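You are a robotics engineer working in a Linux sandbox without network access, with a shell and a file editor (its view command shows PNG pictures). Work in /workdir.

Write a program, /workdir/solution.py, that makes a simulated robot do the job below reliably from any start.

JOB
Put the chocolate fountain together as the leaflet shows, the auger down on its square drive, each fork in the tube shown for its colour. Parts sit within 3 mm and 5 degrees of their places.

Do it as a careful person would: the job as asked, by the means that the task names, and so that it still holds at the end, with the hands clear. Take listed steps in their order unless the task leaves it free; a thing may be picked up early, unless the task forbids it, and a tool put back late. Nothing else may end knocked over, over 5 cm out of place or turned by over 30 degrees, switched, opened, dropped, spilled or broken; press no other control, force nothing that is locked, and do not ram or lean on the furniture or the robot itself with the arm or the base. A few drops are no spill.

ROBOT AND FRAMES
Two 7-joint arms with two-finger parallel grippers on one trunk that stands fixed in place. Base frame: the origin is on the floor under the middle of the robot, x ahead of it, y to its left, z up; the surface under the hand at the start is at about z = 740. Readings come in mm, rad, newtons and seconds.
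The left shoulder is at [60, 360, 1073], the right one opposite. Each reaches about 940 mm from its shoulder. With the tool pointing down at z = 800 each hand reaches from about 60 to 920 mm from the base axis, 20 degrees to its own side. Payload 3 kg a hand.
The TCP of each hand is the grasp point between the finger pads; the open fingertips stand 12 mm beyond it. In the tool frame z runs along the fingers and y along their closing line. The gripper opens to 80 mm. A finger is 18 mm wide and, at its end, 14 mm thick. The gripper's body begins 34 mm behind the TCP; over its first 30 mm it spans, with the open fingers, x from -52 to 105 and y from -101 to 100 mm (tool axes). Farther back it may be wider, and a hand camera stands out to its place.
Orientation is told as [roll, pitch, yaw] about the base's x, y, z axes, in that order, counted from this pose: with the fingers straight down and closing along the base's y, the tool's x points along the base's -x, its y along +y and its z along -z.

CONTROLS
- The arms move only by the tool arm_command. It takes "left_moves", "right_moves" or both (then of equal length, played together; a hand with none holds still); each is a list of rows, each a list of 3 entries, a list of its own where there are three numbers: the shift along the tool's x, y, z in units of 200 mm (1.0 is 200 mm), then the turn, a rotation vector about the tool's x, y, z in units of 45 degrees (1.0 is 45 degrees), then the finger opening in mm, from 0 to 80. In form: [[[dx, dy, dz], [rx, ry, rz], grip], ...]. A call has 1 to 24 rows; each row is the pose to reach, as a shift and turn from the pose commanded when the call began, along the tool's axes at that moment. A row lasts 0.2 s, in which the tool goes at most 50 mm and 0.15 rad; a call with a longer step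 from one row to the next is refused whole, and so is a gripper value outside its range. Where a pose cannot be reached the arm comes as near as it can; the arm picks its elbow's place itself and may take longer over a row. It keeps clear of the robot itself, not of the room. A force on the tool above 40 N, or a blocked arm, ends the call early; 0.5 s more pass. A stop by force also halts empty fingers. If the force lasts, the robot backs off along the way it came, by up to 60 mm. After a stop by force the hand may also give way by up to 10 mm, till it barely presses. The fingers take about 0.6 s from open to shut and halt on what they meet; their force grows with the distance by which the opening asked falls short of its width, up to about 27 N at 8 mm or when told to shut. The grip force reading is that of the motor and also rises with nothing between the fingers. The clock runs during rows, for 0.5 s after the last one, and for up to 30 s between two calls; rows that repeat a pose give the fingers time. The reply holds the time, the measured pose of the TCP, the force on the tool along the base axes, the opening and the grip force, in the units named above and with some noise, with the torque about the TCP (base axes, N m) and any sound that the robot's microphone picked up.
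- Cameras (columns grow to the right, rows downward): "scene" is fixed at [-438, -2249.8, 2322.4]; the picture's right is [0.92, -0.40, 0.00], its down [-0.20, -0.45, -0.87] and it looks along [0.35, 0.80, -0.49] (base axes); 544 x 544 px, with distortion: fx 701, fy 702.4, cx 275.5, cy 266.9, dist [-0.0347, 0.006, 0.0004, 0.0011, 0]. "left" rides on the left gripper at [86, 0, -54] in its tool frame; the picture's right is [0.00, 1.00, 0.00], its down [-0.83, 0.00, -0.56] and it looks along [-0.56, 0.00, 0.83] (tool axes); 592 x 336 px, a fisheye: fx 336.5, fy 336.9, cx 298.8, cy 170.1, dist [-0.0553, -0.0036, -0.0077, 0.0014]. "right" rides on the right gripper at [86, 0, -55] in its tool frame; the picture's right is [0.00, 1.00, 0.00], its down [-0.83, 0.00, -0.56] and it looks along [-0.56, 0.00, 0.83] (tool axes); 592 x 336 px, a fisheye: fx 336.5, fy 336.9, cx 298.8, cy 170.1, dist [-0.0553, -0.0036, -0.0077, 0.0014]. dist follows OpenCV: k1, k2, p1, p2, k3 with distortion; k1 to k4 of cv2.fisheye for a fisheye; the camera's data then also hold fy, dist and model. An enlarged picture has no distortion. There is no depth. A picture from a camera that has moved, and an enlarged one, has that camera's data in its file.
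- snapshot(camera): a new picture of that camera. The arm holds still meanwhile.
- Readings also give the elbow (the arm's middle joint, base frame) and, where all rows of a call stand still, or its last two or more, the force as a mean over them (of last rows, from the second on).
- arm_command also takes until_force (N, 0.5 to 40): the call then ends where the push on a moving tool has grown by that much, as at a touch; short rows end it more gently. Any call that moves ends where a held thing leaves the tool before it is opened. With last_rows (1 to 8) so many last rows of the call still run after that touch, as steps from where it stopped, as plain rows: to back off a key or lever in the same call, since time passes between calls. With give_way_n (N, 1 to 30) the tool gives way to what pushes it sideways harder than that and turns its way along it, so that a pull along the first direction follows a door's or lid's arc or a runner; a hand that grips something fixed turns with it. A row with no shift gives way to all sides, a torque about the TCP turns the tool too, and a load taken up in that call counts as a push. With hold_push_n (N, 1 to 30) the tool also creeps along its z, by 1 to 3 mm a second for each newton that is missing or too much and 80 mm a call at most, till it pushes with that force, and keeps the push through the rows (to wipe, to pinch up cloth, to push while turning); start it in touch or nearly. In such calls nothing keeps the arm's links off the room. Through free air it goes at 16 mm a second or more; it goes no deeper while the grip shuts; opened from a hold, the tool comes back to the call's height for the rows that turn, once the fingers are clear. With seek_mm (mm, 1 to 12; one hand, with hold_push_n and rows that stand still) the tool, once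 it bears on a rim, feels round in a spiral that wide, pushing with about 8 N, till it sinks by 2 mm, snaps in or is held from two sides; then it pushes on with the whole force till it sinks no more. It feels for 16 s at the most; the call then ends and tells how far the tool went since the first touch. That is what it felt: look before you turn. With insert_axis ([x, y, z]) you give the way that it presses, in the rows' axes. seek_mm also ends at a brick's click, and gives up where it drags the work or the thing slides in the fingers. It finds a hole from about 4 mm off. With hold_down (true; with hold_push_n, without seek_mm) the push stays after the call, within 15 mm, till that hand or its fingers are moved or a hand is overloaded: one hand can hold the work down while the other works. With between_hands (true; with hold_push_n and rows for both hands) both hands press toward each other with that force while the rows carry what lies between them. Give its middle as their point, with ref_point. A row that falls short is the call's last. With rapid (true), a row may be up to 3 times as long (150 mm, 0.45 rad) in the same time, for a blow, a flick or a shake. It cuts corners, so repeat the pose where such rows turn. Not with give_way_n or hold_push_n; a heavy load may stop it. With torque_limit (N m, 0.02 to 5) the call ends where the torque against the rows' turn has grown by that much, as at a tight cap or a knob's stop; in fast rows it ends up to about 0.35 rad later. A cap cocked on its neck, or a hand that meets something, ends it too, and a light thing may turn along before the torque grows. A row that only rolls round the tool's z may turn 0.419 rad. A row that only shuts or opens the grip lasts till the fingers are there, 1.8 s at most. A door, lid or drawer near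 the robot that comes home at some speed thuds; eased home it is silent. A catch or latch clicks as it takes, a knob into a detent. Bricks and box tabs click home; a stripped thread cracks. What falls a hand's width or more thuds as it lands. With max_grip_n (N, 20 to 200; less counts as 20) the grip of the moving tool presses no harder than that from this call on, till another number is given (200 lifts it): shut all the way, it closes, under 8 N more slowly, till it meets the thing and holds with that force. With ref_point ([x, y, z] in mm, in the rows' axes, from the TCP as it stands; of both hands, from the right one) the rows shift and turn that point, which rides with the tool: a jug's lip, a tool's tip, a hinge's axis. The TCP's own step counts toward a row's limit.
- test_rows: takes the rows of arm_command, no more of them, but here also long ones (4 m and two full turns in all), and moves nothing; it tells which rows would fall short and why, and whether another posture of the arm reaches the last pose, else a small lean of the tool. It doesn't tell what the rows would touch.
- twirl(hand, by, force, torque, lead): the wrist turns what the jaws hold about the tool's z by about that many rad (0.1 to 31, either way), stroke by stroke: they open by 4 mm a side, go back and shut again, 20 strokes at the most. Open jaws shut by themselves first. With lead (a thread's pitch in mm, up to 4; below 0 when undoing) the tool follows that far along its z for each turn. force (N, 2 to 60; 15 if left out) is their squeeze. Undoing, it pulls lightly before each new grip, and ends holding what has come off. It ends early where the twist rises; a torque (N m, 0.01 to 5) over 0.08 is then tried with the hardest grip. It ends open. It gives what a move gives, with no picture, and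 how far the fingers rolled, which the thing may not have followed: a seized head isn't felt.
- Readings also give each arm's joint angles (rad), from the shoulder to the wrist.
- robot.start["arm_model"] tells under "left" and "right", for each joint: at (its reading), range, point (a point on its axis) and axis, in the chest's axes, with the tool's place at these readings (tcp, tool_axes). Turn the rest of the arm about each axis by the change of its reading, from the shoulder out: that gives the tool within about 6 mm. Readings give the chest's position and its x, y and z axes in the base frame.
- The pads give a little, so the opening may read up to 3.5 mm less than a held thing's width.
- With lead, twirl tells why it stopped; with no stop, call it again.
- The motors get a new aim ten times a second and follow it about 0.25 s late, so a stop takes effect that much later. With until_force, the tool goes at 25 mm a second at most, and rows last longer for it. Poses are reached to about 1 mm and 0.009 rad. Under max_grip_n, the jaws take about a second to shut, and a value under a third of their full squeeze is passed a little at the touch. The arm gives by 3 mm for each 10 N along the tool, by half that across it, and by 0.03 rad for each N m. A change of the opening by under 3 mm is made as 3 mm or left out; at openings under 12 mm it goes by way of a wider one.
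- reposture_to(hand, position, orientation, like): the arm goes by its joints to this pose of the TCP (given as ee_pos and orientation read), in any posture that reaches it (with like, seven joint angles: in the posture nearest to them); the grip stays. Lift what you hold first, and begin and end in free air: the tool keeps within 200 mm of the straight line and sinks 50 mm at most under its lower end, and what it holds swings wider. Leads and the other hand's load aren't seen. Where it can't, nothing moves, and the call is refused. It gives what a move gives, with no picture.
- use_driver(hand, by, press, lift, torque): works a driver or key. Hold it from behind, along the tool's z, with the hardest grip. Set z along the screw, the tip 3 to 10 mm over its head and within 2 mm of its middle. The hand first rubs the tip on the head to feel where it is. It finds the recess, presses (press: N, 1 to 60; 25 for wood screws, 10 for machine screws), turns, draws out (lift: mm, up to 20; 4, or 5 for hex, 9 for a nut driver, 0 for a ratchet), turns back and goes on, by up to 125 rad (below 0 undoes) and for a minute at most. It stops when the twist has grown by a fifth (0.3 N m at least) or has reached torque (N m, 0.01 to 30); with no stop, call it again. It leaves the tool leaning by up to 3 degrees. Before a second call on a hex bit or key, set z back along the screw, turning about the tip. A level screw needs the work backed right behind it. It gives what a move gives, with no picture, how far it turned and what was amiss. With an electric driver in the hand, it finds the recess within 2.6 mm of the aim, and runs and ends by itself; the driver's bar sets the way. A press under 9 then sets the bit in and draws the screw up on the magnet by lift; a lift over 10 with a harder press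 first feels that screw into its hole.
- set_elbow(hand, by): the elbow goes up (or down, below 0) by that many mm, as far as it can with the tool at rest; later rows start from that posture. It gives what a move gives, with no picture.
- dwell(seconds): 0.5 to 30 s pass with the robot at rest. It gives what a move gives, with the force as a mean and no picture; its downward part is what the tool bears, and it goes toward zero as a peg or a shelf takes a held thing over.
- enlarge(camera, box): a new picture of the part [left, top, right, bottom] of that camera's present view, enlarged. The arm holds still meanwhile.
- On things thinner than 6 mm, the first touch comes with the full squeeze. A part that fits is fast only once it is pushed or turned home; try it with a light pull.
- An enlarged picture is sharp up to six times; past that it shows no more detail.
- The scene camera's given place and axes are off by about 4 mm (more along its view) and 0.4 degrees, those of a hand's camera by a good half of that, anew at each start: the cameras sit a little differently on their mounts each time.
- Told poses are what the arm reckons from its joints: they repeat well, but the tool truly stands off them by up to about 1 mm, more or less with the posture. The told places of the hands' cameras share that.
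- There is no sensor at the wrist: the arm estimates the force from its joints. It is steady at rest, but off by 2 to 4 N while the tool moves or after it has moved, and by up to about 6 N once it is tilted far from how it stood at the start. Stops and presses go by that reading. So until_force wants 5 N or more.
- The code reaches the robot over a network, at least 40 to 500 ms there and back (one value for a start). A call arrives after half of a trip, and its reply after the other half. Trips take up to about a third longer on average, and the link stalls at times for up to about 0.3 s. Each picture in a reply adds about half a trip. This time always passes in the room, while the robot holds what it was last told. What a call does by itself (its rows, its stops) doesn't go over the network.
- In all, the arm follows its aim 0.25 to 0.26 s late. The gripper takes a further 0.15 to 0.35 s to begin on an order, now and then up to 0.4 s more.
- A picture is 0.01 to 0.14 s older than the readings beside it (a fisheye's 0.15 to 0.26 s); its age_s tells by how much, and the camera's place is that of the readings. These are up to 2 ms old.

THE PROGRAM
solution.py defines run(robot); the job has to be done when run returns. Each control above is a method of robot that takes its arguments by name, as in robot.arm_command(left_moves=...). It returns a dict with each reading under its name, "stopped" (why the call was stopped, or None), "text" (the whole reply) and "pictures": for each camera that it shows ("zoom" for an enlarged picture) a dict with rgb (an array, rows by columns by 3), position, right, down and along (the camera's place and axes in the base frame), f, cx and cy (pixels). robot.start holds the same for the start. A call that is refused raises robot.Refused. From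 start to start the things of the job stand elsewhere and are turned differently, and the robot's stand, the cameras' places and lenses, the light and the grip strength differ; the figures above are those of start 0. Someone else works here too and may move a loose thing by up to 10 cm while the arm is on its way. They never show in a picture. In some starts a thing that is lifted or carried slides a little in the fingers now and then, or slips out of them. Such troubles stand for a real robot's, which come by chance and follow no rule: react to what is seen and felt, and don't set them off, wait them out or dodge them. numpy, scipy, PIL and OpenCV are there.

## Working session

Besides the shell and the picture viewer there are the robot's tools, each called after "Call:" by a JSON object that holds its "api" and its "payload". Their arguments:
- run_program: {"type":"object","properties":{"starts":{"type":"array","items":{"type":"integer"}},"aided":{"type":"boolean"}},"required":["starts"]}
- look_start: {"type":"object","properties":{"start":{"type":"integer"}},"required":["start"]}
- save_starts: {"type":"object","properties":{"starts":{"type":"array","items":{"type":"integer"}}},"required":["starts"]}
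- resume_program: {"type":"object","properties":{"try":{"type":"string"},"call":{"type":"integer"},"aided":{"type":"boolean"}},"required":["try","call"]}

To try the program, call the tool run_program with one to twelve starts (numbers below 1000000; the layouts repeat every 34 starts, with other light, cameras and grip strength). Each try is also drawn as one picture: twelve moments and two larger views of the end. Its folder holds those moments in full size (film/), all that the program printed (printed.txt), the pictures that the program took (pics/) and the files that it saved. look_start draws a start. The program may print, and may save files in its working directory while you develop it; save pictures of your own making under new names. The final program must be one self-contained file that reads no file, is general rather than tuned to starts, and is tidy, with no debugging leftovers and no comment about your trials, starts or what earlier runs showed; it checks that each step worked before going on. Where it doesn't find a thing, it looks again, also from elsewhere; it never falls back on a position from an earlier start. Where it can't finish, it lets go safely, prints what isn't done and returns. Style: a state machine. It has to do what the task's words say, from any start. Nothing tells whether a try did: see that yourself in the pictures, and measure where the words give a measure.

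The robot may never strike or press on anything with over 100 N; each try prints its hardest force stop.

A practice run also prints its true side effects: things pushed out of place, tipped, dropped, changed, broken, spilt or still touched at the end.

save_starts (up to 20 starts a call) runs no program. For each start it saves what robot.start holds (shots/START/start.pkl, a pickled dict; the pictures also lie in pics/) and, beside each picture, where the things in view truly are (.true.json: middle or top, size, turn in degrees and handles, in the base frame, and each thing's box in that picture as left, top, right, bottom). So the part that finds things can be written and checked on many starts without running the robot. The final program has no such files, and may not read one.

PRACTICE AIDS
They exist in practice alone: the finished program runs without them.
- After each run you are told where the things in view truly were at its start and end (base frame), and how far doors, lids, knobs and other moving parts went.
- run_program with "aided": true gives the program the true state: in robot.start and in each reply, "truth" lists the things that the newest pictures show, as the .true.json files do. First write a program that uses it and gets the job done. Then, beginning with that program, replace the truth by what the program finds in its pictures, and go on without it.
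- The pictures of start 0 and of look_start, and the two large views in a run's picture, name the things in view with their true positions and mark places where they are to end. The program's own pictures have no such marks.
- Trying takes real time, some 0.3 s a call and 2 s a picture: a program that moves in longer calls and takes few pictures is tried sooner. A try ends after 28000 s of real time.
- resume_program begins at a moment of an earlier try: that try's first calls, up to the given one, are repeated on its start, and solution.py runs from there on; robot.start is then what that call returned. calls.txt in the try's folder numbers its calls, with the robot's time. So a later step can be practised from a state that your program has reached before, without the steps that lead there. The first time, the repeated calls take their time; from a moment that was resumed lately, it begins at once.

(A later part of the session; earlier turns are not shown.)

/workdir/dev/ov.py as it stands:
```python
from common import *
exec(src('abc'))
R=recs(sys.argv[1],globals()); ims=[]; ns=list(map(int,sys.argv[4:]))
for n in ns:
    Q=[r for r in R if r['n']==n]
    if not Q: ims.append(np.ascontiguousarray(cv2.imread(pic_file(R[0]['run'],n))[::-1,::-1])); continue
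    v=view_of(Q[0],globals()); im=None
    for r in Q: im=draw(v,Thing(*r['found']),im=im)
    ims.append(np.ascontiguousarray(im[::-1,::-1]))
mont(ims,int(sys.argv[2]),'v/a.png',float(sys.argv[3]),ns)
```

```bash
cd /workdir; python dev/ov.py 022_start18 1 1.0 356; cp v/a.png v/b.png; python dev/ov.py 022_start10 3 0.9 $(grep 'fit#.* auger' runs/022_start10/log.txt | sed 's/.*fit#\([0-9]*\).*/\1/') 541 605 $(grep 'fit#.* tube' runs/022_start10/log.txt | sed 's/.*fit#\([0-9]*\).*/\1/' | head -1); python - <<'EOF'
import cv2,numpy as np
a=cv2.imread('/workdir/v/a.png'); b=cv2.imread('/workdir/v/b.png'); b=cv2.resize(b,None,fx=400/b.shape[0],fy=400/b.shape[0]); b=cv2.copyMakeBorder(b,0,0,0,a.shape[1]-b.shape[1],0)
cv2.imwrite('/workdir/v/a.png',np.r_[a,b])
EOF
grep -A42 'take seat auger' runs/022_start10/log.txt | grep 'fit#' | cut -c1-130; grep -A14 'take hand over red' runs/022_start10/log.txt | cut -c1-130; grep mounts runs/022*/log.txt | sed 's/.*left /left /'
```

```text
   fit#431 pot 0.72 d[0.3 3.1 0.1] up[0. 0.] ERR[-0.7  0.1  0.6] tilt0
   fit#431 auger 0.53 d[ 1.3 -0.4  0.2] up[ 0.4 -0.1] 2nd 0.51 ERR[-0.  -0.   0.7] tilt0 dyaw-15.3
   fit#443 auger 0.56 d[-2.   2.   1.2] up[-1.   0.9] ERR[0.3 0.1 1.5] tilt0 dyaw-16.4
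   fit#471 auger 0.59 d[-1.3  0.3  0.7] up[0. 0.] ERR[0.5 0.2 1.2] tilt0 dyaw-12.7
   fit#475 riser 0.66 d[ 0.2 -0.7  0.2] up[0. 0.] ERR[0.  0.2 0.7] tilt0
   fit#480 crown 0.64 d[-0.6  4.2  0.2] up[0. 0.] ERR[0.4 0.7 0.7] tilt0
   fit#492 crown 0.53 d[ 0.2 -0.3  0.3] up[-1.  -0.7] ERR[-0.3 -0.3  1. ] tilt1
   fit#503 crown 0.62 d[ 0.1 -0.3  0.9] up[0. 0.] ERR[0.2 0.8 1.4] tilt0
   fit#510 red fork 0.79 d[ 0.   1.9 -0.3] up166.9 2nd 0.72 ERR[-0.1 -1.8 -0.3] tilt90
   fit#512 yellow fork 0.79 d[-2.  -1.5 -0.2] up166.5 2nd 0.74 ERR[ 0.3 -1.2 -0.2] tilt90
   fit#514 green fork 0.79 d[ 0.1  0.8 -0. ] up166.9 2nd 0.75 ERR[-0.1 -2.  -0. ] tilt90
   fit#516 blue fork 0.84 d[ 0.2  1.5 -0.3] up166.8 2nd 0.79 ERR[ 0.3 -1.6 -0.3] tilt90
   fit#522 blue fork 0.80 d[-1.2  0.3 -0.1] up167.0 2nd 0.72 ERR[-0.9 -1.1 -0.1] tilt90
   fit#541 blue fork 0.73 d[ 1.3 -2.  -4.7] up[ 0.2 -0.5] ERR[ 0.4 -1.4 -3.7] tilt0
   fit#553 blue fork 0.83 d[-1.3  0.1  2.9] up[-0.5 -0.3] ERR[ 1.7  1.  -0.2] tilt0
   fit#557 tube 0.81 d[ 0.7 -1.5  0. ] up[0. 0.] ERR[ 2.  -0.5  0. ] tilt0
   fit#567 blue fork 0.87 d[-0.9 -0.1 -1. ] up[0. 0.] ERR[ 1.7  0.5 -1. ] tilt0
   fit#576 red fork 0.77 d[-0.6  0.8 -0.2] up166.5 2nd 0.70 ERR[-0.8 -1.5 -0.2] tilt90
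   fit#593 red fork 0.73 d[ 0.8 -2.6 -4.8] up[ 0.1 -0.4] ERR[ 0.8 -1.9 -4.3] tilt0
[567 t944] take hand over red fork right 23 pick[ 645.5 -241.8  766.2  166.9    0. ] drop[449.1  26.4 899.   10.    0. ]
   go#570 left [ 400.  400. 1150.    0.    0.] off 2.0 swivel -20 slack 89 q[0.39, -0.76, -0.39, 2.49, -0.26, 1.38, 0.15]
   fit#576 red fork 0.77 d[-0.6  0.8 -0.2] up166.5 2nd 0.70 ERR[-0.8 -1.5 -0.2] tilt90
[583 t975] hand_over
   fit#593 red fork 0.73 d[ 0.8 -2.6 -4.8] up[ 0.1 -0.4] ERR[ 0.8 -1.9 -4.3] tilt0
[598 t1004] plant
   go#600 right [ 400. -400. 1150.    0.    0.] off 0.6 swivel -28 slack 89 q[-0.78, -0.81, 0.5, 2.48, 0.36, 1.41, -0.48]
   fit#605 red fork 0.83 d[-1.8 -0.4  3.5] up[-0.6 -0.3] ERR[0.9 0.6 0.1] tilt1
   fit#608 tube 0.84 d[-2.  -1.8  0. ] up[0. 0.] ERR[ 1.2 -0.4  0. ] tilt0
   down#614 high -0.5 foot-off [ 0.8 -0. ] yaw 10 F[0.2, 0.0, 1.2]
[614 t1032] check_seated
   fit#618 red fork 0.88 d[ 0.7  0.4 -1.7] up[0. 0.] ERR[ 1.7  0.1 -1.7] tilt0
[618 t1037] take hand over green fork right 22 pick[ 637.5 -277.   766.5  166.9    0. ] drop[462.2 -48.4 899.   10.    0. ]
   fit#628 green fork 0.77 d[-1.   0.9 -0.2] up166.7 2nd 0.70 ERR[-1.2 -1.3 -0.2] tilt90
[635 t1068] hand_over
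left 584.0 far 1017.1999999999955
left 580.0 far 1019.5999999999954
left 592.0 far 1061.999999999993
left 584.0 far 1033.9999999999945
```

```bash
cd /workdir; wc -l src/*.py; cat src/a_head.py src/b_geom.py
```

```text
   84 src/a_head.py
  186 src/b_geom.py
  201 src/c_view.py
  146 src/d_survey.py
  194 src/e_space.py
  233 src/f_plan.py
  128 src/g_rig.py
  366 src/h_job.py
 1538 total
"""Assembles the chocolate fountain of the leaflet with two arms.

Lengths are in mm and angles in degrees. A pose is [x, y, z, yaw, pitch] of the TCP: the fingers
always close along a level line, yaw is the heading from the hand's camera to the TCP (it is not
wrapped, so it also tells how far the wrist is wound), and a positive pitch raises the camera.
"""
import itertools
from collections import Counter, namedtuple

import cv2
import numpy as np
from scipy.ndimage import minimum_filter1d
from scipy.optimize import least_squares
from scipy.sparse.csgraph import dijkstra
from scipy.spatial.transform import Rotation

HANDS = ("left", "right")
OTHER = {"left": "right", "right": "left"}
SIDE = {"left": 1.0, "right": -1.0}
AXES = np.eye(3)
UP = AXES[2]
TABLE = 740.0

# A hand's camera in the tool's axes: its place, and a line of sight that passes clear of the fingers.
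CAMERA, SIGHT = np.array([86.0, 0.0, -54.0]), np.array([-0.5, 0.0, 0.866])


class Trouble(Exception):
    """A step has not worked out."""


# ------------------------------------------------------------------------------------- the kit

# Heights count from a thing's foot. width: what the fingers close on, with their tips depth below its top.
# body: (radius, from, to, and maybe x, y) of the cylinders that enclose it. rings, arcs and walls: the edges
# that show all round, those that show on the near side, and the outlines. marks: the rings that show from afar.
Kind = namedtuple("Kind", "height width depth body rings arcs walls marks", defaults=[()] * 5)

TUBE_PLACES = [(126.0, y) for y in (57.0, 19.0, -19.0, -57.0)]
TUBE_TOP = 94.0


def tier(height, skirt):
    return Kind(height, 45.0, 11.0, ((skirt, 0, 12), (0.8 * skirt, 12, 22), (23, 22, height)),
                ((19.15, height), (22.55, height)), ((skirt, 0), (22.55, height - 12)), (), ((19.2, height), (skirt, 0)))


KINDS = {
    "base": Kind(100.0, 0.0, 0.0, ((76, 0, 40), (72, 40, 85), (15, 85, 115), (14, 14, 65, 0, -76),
                                   *((8, 0, TUBE_TOP, *place) for place in TUBE_PLACES),
                                   *((36, 0, 14, x, y) for x in (-55, 60, 117) for y in (-55, 55))),
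                 ((12.4, 100), (14.4, 97)), ((14.4, 85),), ((14.4, 86, 96),), ((15, 97), (64, 85))),
    "basin": Kind(30.0, 36.4, 13.0, ((75, 0, 15), (95, 15, 40)), ((15.2, 30), (17.4, 30), (92.2, 40), (94.4, 40)),
                  ((18.7, 16), (22.5, 16), (22.5, 3)), (), ((93.2, 40), (93.2, 40), (15, 30))),
    "riser": Kind(69.0, 36.4, 22.0, ((23, 0, 40), (19, 40, 69)), ((15.3, 69), (17.5, 69)), ((22.5, 40), (18.5, 40), (22.5, 0)),
                  ((18.5, 44, 66), (22.5, 2, 38)), ((15, 69), (15, 69), (22.5, 40))),
    "large": tier(36.0, 66.0),
    "medium": tier(34.0, 53.0),
    "small": tier(33.0, 40.0),
    "crown": Kind(33.0, 57.0, 14.0, ((23, 0, 20), (29, 20, 33)), ((27.35, 33), (29.05, 33)), ((22.5, 0),), (), ((28.3, 33),)),
    "auger": Kind(205.0, 14.0, 17.0, ((14, 0, 170), (7, 170, 205)), ((6.4, 204.3),), ((6.8, 180),), ((7, 181, 203), (5.25, 166, 177))),
    "fork": Kind(144.0, 13.0, 17.0, ((3.5, 0, 74), (6.5, 74, 144)), (), (), ((2, 23, 61),)),
    "pot": Kind(75.0, 0.0, 0.0, ((26, 0, 15), (19, 15, 75)), (), ((16, 75), (18.6, 75), (26, 1)), ((18.6, 32, 73),),
                ((17, 75), (26, 2))),
    "tube": Kind(0.0, 0.0, 0.0, (), ((5.5, 0), (8, 0))),
}
TIERS = ("large", "medium", "small")
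SLIM = ("auger", "fork")
HANDLE_LENGTH = 70.0
FORK_BEDS = (20.0, 6.5)
POT_FLOOR = 8.0
FLIGHT_RADIUS, FLIGHT_PITCH, FLIGHT_TOP, FLIGHT_TURNS = 13.8, 27.0, -35.8, 5.6

# The leaflet's steps: each part, and how high over the table its top stands once it is seated.
STEPS = (("basin", 115.0), ("riser", 170.0), ("large", 157.0), ("riser", 226.0), ("medium", 213.0),
         ("riser", 282.0), ("small", 269.0), ("auger", 304.0), ("crown", 302.0))

# The leaflet leans on its stand. Its plan shows the forks in a column, the one at the base's +y on top.
LEAFLET_WIDTH, LEAFLET_LENGTH, LEAFLET_DEPTH, LEAFLET_LEAN = 420.0, 297.0, 193.0, 27.0
MARKS_ASIDE, MARKS_UP = 155.0, np.array([68.7, 54.4, 40.1, 25.9])

# The hues of the handles, and of what else lies about.
COLOURS = {"red": (1.95, -1.36), "yellow": (2.15, 1.36), "green": (0.1, 1.76), "blue": (-1.1, 0.0)}
NEUTRALS = {"wood": (0.8, 0.2), "dark wood": (1.4, 0.16), "steel": (0.15, 0.1)}


# ------------------------------------------------------------------------------------ geometry

def norm(v):
    return np.linalg.norm(v, axis=-1)


def unit(v):
    return v / np.maximum(norm(v), 1e-9)[..., None]


def dot(a, b):
    return (a * b).sum(-1)


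def wrap(angle, period=360.0):
    return (angle + period / 2) % period - period / 2


def heading(yaw):
    a = np.radians(yaw)
    return np.stack([np.cos(a), np.sin(a), 0 * a], -1)


def bearing(v):
    return np.degrees(np.arctan2(v[..., 1], v[..., 0]))


def turned(yaw):
    return Rotation.from_euler("z", yaw, degrees=True).as_matrix()


def frame_about(up, ahead):
    """Axes as columns, with z along up and x as near to ahead as can be."""
    side = unit(np.cross(up, ahead))
    return np.stack([np.cross(side, up), side, up], -1)


def pose_of(tcp, yaw, pitch):
    """A pose, or an array of them."""
    return np.stack(np.broadcast_arrays(*np.moveaxis(np.asarray(tcp, float), -1, 0), yaw, pitch), -1)


def tool_axes(pose):
    """The tool's x, y and z as columns."""
    ahead, pitch = heading(pose[..., 3]), np.radians(pose[..., 4])[..., None]
    return np.stack([UP * np.sin(pitch) - ahead * np.cos(pitch), heading(pose[..., 3] + 90),
                     -UP * np.cos(pitch) - ahead * np.sin(pitch)], -1)


def shifted(pose, shift):
    return pose_of(pose[..., :3] + shift, pose[..., 3], pose[..., 4])


def backed(pose, by=55.0):
    """The pose from which a hand looks at what it is about to grip, and to which it draws back."""
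    return shifted(pose, -by * tool_axes(pose)[..., 2])


def shoulder(hand):
    return np.array([60.0, 360.0 * SIDE[hand], 1073.0])


# -------------------------------------------------------------------------------------- things

# A wire is a pair of arrays: points on a thing's edges, and the directions along them. What shows
# depends on the eye, which is given in the thing's own axes.

def circle(radius, height=0.0, count=48):
    angles = np.arange(count) * 360.0 / count
    return radius * heading(angles) + height * UP, heading(angles + 90)


def segment(a, b, count):
    return np.linspace(a, b, count), np.tile(unit(b - a), (count, 1))


def joined(wires):
    return tuple(np.concatenate(part) for part in zip(*wires))


def near_side(wire, eye, least):
    near = dot(unit(wire[0][:, :2]), unit(eye[:2])) > least
    return wire[0][near], wire[1][near]


def rod(a, b, radius, eye, count=8):
    along = unit(b - a)
    toward = eye - a - along * dot(eye - a, along)
    near = min(radius / norm(toward), 0.9)
    sides = [radius * (near * unit(toward) + way * np.sqrt(1 - near ** 2) * np.cross(along, unit(toward))) for way in (-1, 1)]
    return joined(segment(a + side, b + side, count) for side in sides)


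def tube_wires():
    rims = [circle(radius, TUBE_TOP - KINDS["base"].height, 24) for radius, _ in KINDS["tube"].rings]
    return [(points + np.r_[place, 0], along) for place in TUBE_PLACES for points, along in rims]


def flight_wires(eye):
    """The rim of the auger's flight, a right-handed screw that ends on top along x."""
    angles = -np.arange(0, 360 * FLIGHT_TURNS, 9.0)
    points = FLIGHT_RADIUS * heading(angles) + UP * (FLIGHT_TOP + FLIGHT_PITCH * angles / 360)[:, None]
    along = unit(2 * np.pi * FLIGHT_RADIUS * heading(angles + 90) + FLIGHT_PITCH * UP)
    return [near_side((points - below * UP, along), eye, 0.0) for below in (0.0, 1.6)]


def tine_wires(eye):
    return [rod(np.array([0, 2.9 * way, -128.0]), np.array([0, 2.7 * way, -141.0]), 0.65, eye, 3) for way in (-1, 1)]


def handle_wires(eye):
    """The outline of a fork's handle, a rounded square bar."""
    rounding, middle = 2.2, -HANDLE_LENGTH / 2 * UP
    half = np.array([KINDS["fork"].width, KINDS["fork"].width, HANDLE_LENGTH]) / 2
    corners = (half - rounding) * np.array(list(itertools.product((-1, 1), repeat=3))) + middle
    seen = (corners - eye) @ frame_about(unit(middle - eye), np.array([0.3, 1.0, 0.2]))
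    outline = corners[cv2.convexHull((seen[:, :2] / seen[:, 2:]).astype(np.float32), returnPoints=False)[:, 0]]
    wires = []
    for a, b in zip(outline, np.roll(outline, 1, 0)):
        out = unit(np.cross(b - a, a - eye))
        out *= rounding * np.sign(dot(out, a - middle))
        wires.append(segment(a + out, b + out, 20 if norm(b - a) > 20 else 8))
    return wires


class Thing:
    """Something of the kit, placed by the middle of its top and by its axes, with z from foot to top."""

    def __init__(self, kind, top, axes=AXES, colour=None):
        self.kind, self.top, self.axes, self.colour = kind, np.asarray(top, float), axes, colour
        self.shape, self.up = KINDS[kind], axes[:, 2]
        self.foot = self.top - self.shape.height * self.up
        self.lying = abs(self.up[2]) < 0.7
        self.inspected = False
        self.name = f"{colour} fork" if colour else f"{kind} tier" if kind in TIERS else kind

    def at(self, top, axes=None):
        return Thing(self.kind, top, self.axes if axes is None else axes, self.colour)

    def into(self, origin, axes):
        return self.at((self.top - origin) @ axes, axes.T @ self.axes)

    def out_of(self, origin, axes):
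        return self.at(origin + axes @ self.top, axes @ self.axes)

    def wire(self, camera, among=()):
        """The edges that show from a place, in the base frame, without those that other things hide."""
        shape, eye = self.shape, (camera - self.top) @ self.axes
        wires = [circle(radius, height - shape.height) for radius, height in shape.rings]
        wires += [near_side(circle(radius, height - shape.height), eye, 0.25) for radius, height in shape.arcs]
        wires += [rod((low - shape.height) * UP, (high - shape.height) * UP, radius, eye, 4 + int((high - low) / 4))
                  for radius, low, high in shape.walls]
        if self.kind == "base":
            wires += tube_wires()
        elif self.kind == "auger":
            wires += flight_wires(eye)
        elif self.kind == "fork":
            wires += handle_wires(eye) + tine_wires(eye)
        points, along = (part @ self.axes.T for part in joined(wires))
        rays = self.top + points[:, None] + np.arange(2, 150, 3)[:, None] * unit(camera - self.top - points)[:, None]
        shown = np.ones(len(points), bool)
        for other in among:
            if norm(other.top - self.top) > 0.01:
                shown &= other.distance(rays).min(1) > -1
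        shown |= shown.sum() < 12
        return self.top + points[shown], along[shown]

    def distance(self, points):
        x, y, z = np.moveaxis(((points - self.foot) @ self.axes).astype(np.float32), -1, 0)
        least = np.inf
        for radius, low, high, *aside in self.shape.body:
            a, b = (np.hypot(x - aside[0], y - aside[1]) if aside else np.hypot(x, y)) - radius, np.maximum(low - z, z - high)
            least = np.minimum(least, np.hypot(np.maximum(a, 0), np.maximum(b, 0)) + np.minimum(np.maximum(a, b), 0))
        return least

    def balls(self):
        """Balls (x, y, z, radius) along the edges of its body."""
        balls = []
        for radius, low, high, *aside in self.shape.body:
            size = min(radius if radius < 15 else 7.0, (high - low) / 2)
            for z in np.linspace(low + size, high - size, 1 + int((high - low) / 18)):
                ring = circle(radius - size, z, 1 + int((radius - size) / 4))[0] + np.r_[aside or (0, 0), 0]
                balls += [np.r_[self.foot + self.axes @ point, size] for point in ring]
        return np.array(balls)
```

```bash
cd /workdir; cat src/c_view.py src/d_survey.py
```

```text
# ------------------------------------------------------------------------------------ pictures

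class View:
    """A picture of a hand's camera. mount: the camera's shift and turn from where it is told to be."""

    def __init__(self, picture, tcp, axes, opening, mount):
        self.picture, self.tcp, self.tool = picture, tcp, axes
        self.rgb = np.asarray(picture["rgb"])
        self.focal = np.array([picture["f"], picture.get("fy", picture["f"])])
        self.centre = np.array([picture["cx"], picture["cy"]])
        self.remount(mount)
        self.log = np.log(cv2.GaussianBlur(self.rgb.astype(np.float32), (0, 0), 0.7) + 8)
        self.open, self.blurred = self._beside_fingers(opening), {}

    def remount(self, mount):
        told = np.array([self.picture[k] for k in ("right", "down", "along")], float).T
        self.place = np.asarray(self.picture["position"], float) + told @ mount[:3]
        self.axes = told @ Rotation.from_rotvec(np.radians(mount[3:])).as_matrix()

    def project(self, points):
        p = (points - self.place) @ self.axes
        if self.picture.get("model") != "fisheye":
            return p[..., :2] / np.maximum(p[..., 2:], 1.0) * self.focal + self.centre
        off = norm(p[..., :2])[..., None] + 1e-9
        angle = np.minimum(np.arctan2(off, p[..., 2:]), 1.3)
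        k, a = self.picture["dist"], angle * angle
        return angle * (1 + a * (k[0] + a * (k[1] + a * (k[2] + a * k[3])))) * p[..., :2] / off * self.focal + self.centre

    def scale(self, point):
        """Pixels per mm at a point."""
        return self.focal[0] / norm(point - self.place)

    @staticmethod
    def read(image, pixels):
        count = pixels.size // 2
        grid = np.zeros((count // 256 + 1, 256, 2), np.float32)
        grid.reshape(-1, 2)[:count] = pixels.reshape(-1, 2)
        values = cv2.remap(image, grid, None, cv2.INTER_LINEAR, borderMode=cv2.BORDER_REPLICATE)
        return values.reshape(grid.size // 2, -1)[:count].reshape(pixels.shape[:-1] + image.shape[2:])

    def sees(self, pixels):
        return self.read(self.open, pixels) > 0.99

    def edges(self, blur):
        """Edges as doubled directions; their length nears 1 as the contrast grows."""
        blur = max(round(blur * 2) / 2, 0.8)
        if blur not in self.blurred:
            t = doubled_edges(cv2.GaussianBlur(features(self.log), (0, 0), blur))
            contrast = np.sqrt(norm(t)) * 2.5 * np.hypot(blur, 1.2)
            self.blurred[blur] = (unit(t) * (self.open * contrast / (contrast + 0.15))[..., None]).astype(np.float32)
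        return self.blurred[blur]

    def _beside_fingers(self, opening):
        mask = np.zeros(self.rgb.shape[:2], np.float32)
        mask[2:-2, 2:-2] = 1
        sections = ((13, -1, 15), (-11, -1, 16), (-24, 7, 27), (-40, 7, 27))
        for side in (-1, 1):
            for pair in zip(sections, sections[1:]):
                corners = np.array([[x, side * (opening / 2 + y), z] for z, *ys in pair for y in ys for x in (-11, 11)])
                outline = np.clip(self.project(self.tcp + corners @ self.tool.T), -2e4, 2e4).astype(np.int32)
                cv2.fillConvexPoly(mask, cv2.convexHull(outline), 0.0)
        return mask


def features(log):
    """Brightness, warmth (red over blue) and greenness of a picture in log colours."""
    mix = np.array([[0.35, 1.5, -0.75], [0.45, 0.0, 1.5], [0.2, -1.5, -0.75]], np.float32)
    return log @ mix


def hue(log):
    return features(log)[..., 1:] * np.float32([1, 2])


def tint(log, colour):
    """From -1 to 1: how much nearer a pixel is to this handle colour than to any other colour."""
    hues = hue(log)
    gaps = {name: norm(hues - np.float32(value)) for name, value in {**COLOURS, **NEUTRALS}.items()}
    own = gaps.pop(colour)
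    other = np.min(list(gaps.values()), 0)
    return (other - own) / (other + own)


def doubled_edges(image):
    """For each pixel its squared gradient, as a vector at twice its angle."""
    gx, gy = (cv2.Sobel(image, -1, *order) / 8 for order in ((1, 0), (0, 1)))
    return np.stack([dot(gx, gx) - dot(gy, gy), 2 * dot(gx, gy)], -1)


Fit = namedtuple("Fit", "thing score")


def fit(view, thing, shifts, turns=(), pivot=None, among=()):
    """Lays a thing on the edges of a view. It may go by each of the shifts and turns (base axes), either way."""
    moves = np.array([np.r_[shift, 0, 0, 0] for shift in shifts] + [np.r_[0, 0, 0, np.radians(turn)] for turn in turns])
    pivot = thing.top if pivot is None else pivot
    points, along = thing.wire(view.place, among)
    scale, chance = view.scale(points.mean(0)), np.random.default_rng(0)

    def placed(amounts, at=points):
        change = np.atleast_2d(amounts) @ moves
        turn = Rotation.from_rotvec(change[:, 3:]).as_matrix()
        return view.project(pivot + change[:, None, :3] + (at - pivot) @ turn.transpose(0, 2, 1))

    def linear(amounts):
        pixels = placed(amounts)[0]
        normal = unit(placed(amounts, points + 0.1 * along)[0] - pixels)[:, ::-1] * [1, -1]
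        rates = dot(placed(amounts + 0.01 * np.eye(len(moves))) - pixels, normal).T * 100 / scale
        return pixels, normal, np.stack([normal[:, 0] ** 2 - normal[:, 1] ** 2, 2 * normal[:, 0] * normal[:, 1]], -1), rates

    kept = np.zeros((1, len(moves)))
    for blur, count, spread in ((0.7, 1500 * len(moves), None), (0.45, 2000, 0.8), (0.25, 1000, 0.35)):
        _, _, doubled, rates = linear(kept[0])
        if spread is None:
            trials = chance.uniform(-1, 1, (count, len(moves)))
        else:
            shape = np.linalg.inv(rates.T @ rates / len(rates) / spread ** 2 + 9 * np.eye(len(moves)))
            trials = kept[np.arange(count) % len(kept)] + chance.multivariate_normal(0 * kept[0], shape, count)
        trials, some = np.clip(np.r_[kept, trials], -1, 1), slice(None, None, 1 + len(points) // 150)
        scores = dot(view.read(view.edges(blur * scale), placed(trials, points[some])), doubled[some]).mean(1)
        kept = trials[np.argsort(0.01 * dot(trials, trials) - scores)[:count // 100]]

    amounts, edges = kept[0], view.edges(0.15 * scale)
    for window in (0.6, 0.5, 0.4, 0.4):
        pixels, normal, doubled, rates = linear(amounts)
        offsets = np.linspace(-window, window, 25)
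        strength = dot(view.read(edges, pixels[:, None] + scale * offsets[:, None] * normal[:, None]), doubled[:, None])
        off = offsets[strength.argmax(1)]
        weight = np.maximum(strength.max(1), 0) ** 2 * (np.abs(off) < window) / (1 + (off / 0.25) ** 2)
        weight *= 600 / (weight.sum() + 1)
        amounts = amounts + np.linalg.solve(rates.T * weight @ rates + 4 * np.eye(len(moves)), rates.T @ (weight * off) - 4 * amounts)
    seen = view.sees(pixels)
    change = amounts @ moves
    moved = thing.at(thing.top - pivot).out_of(pivot + change[:3], Rotation.from_rotvec(change[3:]).as_matrix())
    return Fit(moved, float(strength[:, 6:-6].max(1).sum() / max(seen.sum(), 0.4 * len(seen))))


def best(options):
    """The fit or errand with the highest score."""
    return max(options, key=lambda option: option.score)


class Plan:
    """Several views laid on level planes: rows run along x and columns along y."""

    def __init__(self, views, low, high, step):
        self.views, self.low, self.step = views, np.asarray(low, float), step
        self.grid = np.stack(np.meshgrid(*(np.arange(a, b, step) for a, b in zip(low, high)), indexing="ij"), -1)
        self.fields = {}
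        self.wood = np.median(np.concatenate([features(log)[weight > 0.3] for log, weight in self.layers(0.0)]), 0)

    def layers(self, height):
        points = np.concatenate([self.grid, np.full(self.grid.shape[:2] + (1,), TABLE + height)], -1)
        for view in self.views:
            pixels = view.project(points).astype(np.float32)
            steep = (view.place[2] - TABLE - height) / norm(points - view.place)
            yield view.read(view.log, pixels), (view.sees(pixels) * np.maximum(steep - 0.4, 0)).astype(np.float32)

    def field(self, height):
        """Edges at this height, as doubled directions of length up to 1, and how well each place is seen."""
        if height not in self.fields:
            edges = seen = 0
            for log, weight in self.layers(height):
                t = doubled_edges(features(log)) * np.float32([-1, 1])
                edges = edges + t * (weight / (norm(t) + 0.05 ** 2))[..., None]
                seen = seen + weight
            self.fields[height] = edges, seen
        return self.fields[height]

    def ring(self, radius, height):
        """For each place, how much of a ring about it shows as an edge."""
        edges, seen = self.field(height)
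        reach = int(radius / self.step) + 3
        x, y = np.mgrid[-reach:reach + 1, -reach:reach + 1] * self.step
        band = np.exp(-0.5 * ((np.hypot(x, y) - radius) / (0.7 * self.step)) ** 2).astype(np.float32)
        band /= band.sum()
        angle = 2 * np.arctan2(y, x)

        def summed(image, kernel):
            return cv2.filter2D(image, -1, kernel.astype(np.float32), borderType=cv2.BORDER_CONSTANT)
        return (summed(edges[..., 0], band * np.cos(angle)) + summed(edges[..., 1], band * np.sin(angle))) / (summed(seen, band) + 0.12)

    def score(self, kind, lift=0.0):
        """For each place, how well an upright thing of this kind shows there, with its foot lift over the table."""
        return np.mean([self.ring(radius, height + lift) for radius, height in KINDS[kind].marks], 0)

    def share(self, height, test):
        """For each place, the share of the views in which test(log colours) holds."""
        hits = seen = 0
        for log, weight in self.layers(height):
            hits, seen = hits + weight * test(log), seen + weight
        return hits / (seen + 0.02)

    def at(self, image, points):
        return View.read(image.astype(np.float32), ((points[..., :2] - self.low) / self.step)[..., ::-1])

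    def peak(self, image):
        index = np.unravel_index(np.argmax(image), image.shape)
        return self.grid[index], float(image[index])


# -------------------------------------------------------------------------------------- survey

def find_base(plan, bare):
    """The base, by its housing or else by the basin on it. Its dark plate and its tubes tell its heading."""
    axis, score = plan.peak(plan.score("base") if bare else plan.score("basin", STEPS[0][1] - KINDS["basin"].height))
    if score < 0.3:
        raise Trouble("the base is not in sight")
    dark = plan.share(12.0, lambda log: features(log)[..., 0] < plan.wood[0] - 0.6)
    turns = turned(np.arange(360.0))[:, :2, :2]

    def around(image, points):
        return plan.at(image, axis + np.array(points, float) @ turns.transpose(0, 2, 1)).mean(1)
    plate = around(dark, [(x, y) for x in (100, 112, 124, 136) for y in range(-74, 75, 12)])
    beyond = around(dark, [(x, y) for x in (100, 112, 124, 136) for y in (-90, 90)] + [(152, y) for y in range(-74, 75, 21)])
    tubes = around(cv2.dilate(plan.ring(7.0, TUBE_TOP), np.ones((5, 5))), TUBE_PLACES)
    return Thing("base", np.r_[axis, TABLE + KINDS["base"].height], turned(np.argmax(plate - 0.5 * beyond + tubes)))


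def plan_distance(points, things):
    """How far places lie from the outlines of things, as seen from above."""
    least = np.full(points.shape[:-1], np.inf)
    for thing in things:
        for radius, low, high, *aside in thing.shape.body:
            a, b = (thing.foot[:2] + thing.axes[:2] @ np.r_[aside or (0, 0), z] for z in (low, high))
            share = np.clip(dot(points - a, b - a) / max(dot(b - a, b - a), 1.0), 0, 1)
            least = np.minimum(least, norm(points - a - share[..., None] * (b - a)) - radius)
    return least


def find_parts(plan, kinds, known):
    """Upright parts of these kinds, the plainest first, each beside what is known by then."""
    found, gaps = [], plan_distance(plan.grid, known)
    for kind in sorted(kinds, key=("basin", "large", "pot", "crown", "riser", "small", "medium").index):
        score = plan.score(kind)
        if kind == "pot":
            blue = plan.share(25.0, lambda log: features(log)[..., 1] < plan.wood[1] - 0.75)
            score = score * np.minimum(1, 3 * cv2.GaussianBlur(blue.astype(np.float32), (0, 0), 12 / plan.step))
        radius = max(body[0] for body in KINDS[kind].body)
        place, peak = plan.peak(score * (gaps > radius - 10))
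        if peak > 0.28:
            found.append(Thing(kind, np.r_[place, TABLE + KINDS[kind].height]))
            gaps = np.minimum(gaps, plan_distance(plan.grid, found[-1:]))
    return found


def lying_fork(colour, middle, yaw, bed):
    """A fork with the middle of its handle at this place and height, and its tines along yaw."""
    return Thing("fork", np.r_[middle[:2], TABLE + bed] - HANDLE_LENGTH / 2 * heading(yaw), frame_about(-heading(yaw), UP), colour)


def find_forks(plan, colours, known):
    """Lying forks, by the coloured strips of their handles. They are taken to point away from the robot."""
    found, free = [], plan_distance(plan.grid, known) > 0
    for colour in colours:
        share = plan.share(19.0, lambda log: tint(log, colour) > 0.1) * free
        strips = []
        for outline in cv2.findContours((share > 0.4).astype(np.uint8), cv2.RETR_EXTERNAL, cv2.CHAIN_APPROX_NONE)[0]:
            a, b, c, _ = plan.low + plan.step * cv2.boxPoints(cv2.minAreaRect(outline))[:, ::-1]
            short, long = sorted((b - a, c - b), key=norm)
            strips.append((np.hypot((norm(long) - HANDLE_LENGTH) / 25, (norm(short) - 14) / 12), (a + c) / 2, wrap(bearing(long), 180)))
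        misfit, middle, yaw = min(strips, key=lambda strip: strip[0], default=(np.inf, None, None))
        if misfit < 1.3:
            found.append(lying_fork(colour, middle, yaw, FORK_BEDS[0]))
    return found


def leaflet_marks(feet):
    """Where the plan's four marks stand, over these points of the leaflet's lower edge."""
    lean = np.radians(LEAFLET_LEAN)
    return feet[..., None, :] + MARKS_UP[:, None] * np.array([np.sin(lean), 0, np.cos(lean)])


def read_marks(view, low, high):
    """The colours of the plan's marks from the top down, the point of the lower edge under them, and a score."""
    x, y = np.meshgrid(*(np.arange(a, b, 0.8) for a, b in zip(low, high)))
    feet = np.stack([x.ravel(), y.ravel(), np.full(x.size, TABLE)], -1)
    pixels = view.project(leaflet_marks(feet)).transpose(1, 0, 2)
    near, around = (cv2.GaussianBlur(hue(view.log), (0, 0), size * view.scale(feet.mean(0))) for size in (1.0, 7.0))
    spots, tints = view.read((near - around) * view.open[..., None], pixels), {}
    for colour, value in COLOURS.items():
        way = unit(np.subtract(value, NEUTRALS["steel"]))
        tints[colour] = spots @ way - np.abs(spots @ [-way[1], way[0]])
    scores = {order: np.min([tints[colour][row] for row, colour in enumerate(order)], 0) for order in itertools.permutations(COLOURS)}
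    order = max(scores, key=lambda option: scores[option].max())
    return order, feet[scores[order].argmax()], float(scores[order].max())


def solve_mount(sightings, base):
    """From pairs of a view and the base as it shows there: the camera's shift and turn on its mount, and the base."""
    marks = np.array([(0, 0, 0), *((*place, TUBE_TOP - base.shape.height) for place in TUBE_PLACES)])
    pixels = [view.project(seen.top + marks @ seen.axes.T) for view, seen in sightings]

    def gaps(values):
        points = base.top + values[6:9] + marks @ (turned(values[9]) @ base.axes).T
        rows = [values / [2.5, 2.5, 4, 0.25, 0.25, 0.25, 50, 50, 0.6, 20]]
        for (view, _), seen in zip(sightings, pixels):
            view.remount(values[:6])
            rows.append((view.project(points) - seen).ravel() / view.scale(base.top) / 0.4)
        return np.concatenate(rows)
    values = least_squares(gaps, np.zeros(10), loss="soft_l1").x
    return values[:6], base.at(base.top + np.r_[values[6:8], 0], turned(values[9]) @ base.axes)


class Room:
    """The table with its walls, the leaflet's stand, and the things on it that are no part of the job."""

    STRANGE_HEIGHT, SHELF_HEIGHT, SHELF_DEPTH = 112.0, 480.0, 260.0

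    def __init__(self, plan, things, marks_foot):
        self.plan = Plan(plan.views, plan.low - 100, plan.grid[-1, -1] + 100, 4.0)
        self.leaflet = marks_foot[:2] + [0, MARKS_ASIDE]
        self.far = self.leaflet[0] + LEAFLET_DEPTH
        x, y = np.moveaxis(self.plan.grid, -1, 0)

        def not_wood(log):
            bright, warm, green = np.moveaxis(features(log) - plan.wood, -1, 0)
            return ((np.abs(warm) > 0.33) | (np.abs(green) > 0.09) | (bright < -1.0)) & (log.max(-1) < np.log(245))
        other, raised = self.plan.share(0.0, not_wood), self.plan.share(35.0, not_wood)
        covered = (plan_distance(self.plan.grid, things) < 0).astype(np.uint8)
        ours = cv2.fillConvexPoly(np.zeros_like(covered), cv2.convexHull(cv2.findNonZero(covered)), 1) > 0

        walled = np.median(other[(x[:, 0] > x[ours].min()) & (x[:, 0] < x[ours].max() - 60)], 0) > 0.5
        walled = (minimum_filter1d(walled, 8, origin=-4) & (y[0] > y[ours].max() - 8)) | (y[0] > y[ours].max() + 150)
        self.left = max(y[0, walled.argmax()] if walled.any() else y.max(), y[ours].max()) + 4

        beside = (spread(ours, 4.0) > 25) & (y < self.left - 60) & (x < self.leaflet[0] - 30) & (x > x[ours].min())
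        strange = cv2.morphologyEx((beside & (other > 0.5) & (raised > 0.4)).astype(np.uint8), cv2.MORPH_OPEN, np.ones((3, 3)))
        self.strange = spread(strange > 0, 4.0)
        table = ours | (self.plan.share(0.0, lambda log: ~not_wood(log)) > 0.45)
        self.inland = spread(cv2.morphologyEx(table.astype(np.uint8), cv2.MORPH_CLOSE, np.ones((5, 5))) == 0, 4.0)

    def distance(self, points):
        x, y, z = np.moveaxis(points, -1, 0)
        z, lean = z - TABLE, np.radians(LEAFLET_LEAN)
        shelf = np.hypot(np.maximum(self.far - self.SHELF_DEPTH - x, 0), np.maximum(self.SHELF_HEIGHT - z, 0))
        leaflet = np.max([(self.leaflet[0] - x) * np.cos(lean) + z * np.sin(lean), np.abs(y - self.leaflet[1]) - LEAFLET_WIDTH / 2,
                          z - LEAFLET_LENGTH * np.cos(lean)], 0)
        strange = np.hypot(self.plan.at(self.strange, points), np.maximum(z - self.STRANGE_HEIGHT, 0))
        return np.min([z + 8, self.far - x, self.left - y, shelf, leaflet - 4, strange], 0)


def spread(mask, step):
    """For each place of a plan, how far it lies from the mask."""
    return np.minimum(cv2.distanceTransform((~mask).astype(np.uint8), cv2.DIST_L2, 5) * step, 1000.0)
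```

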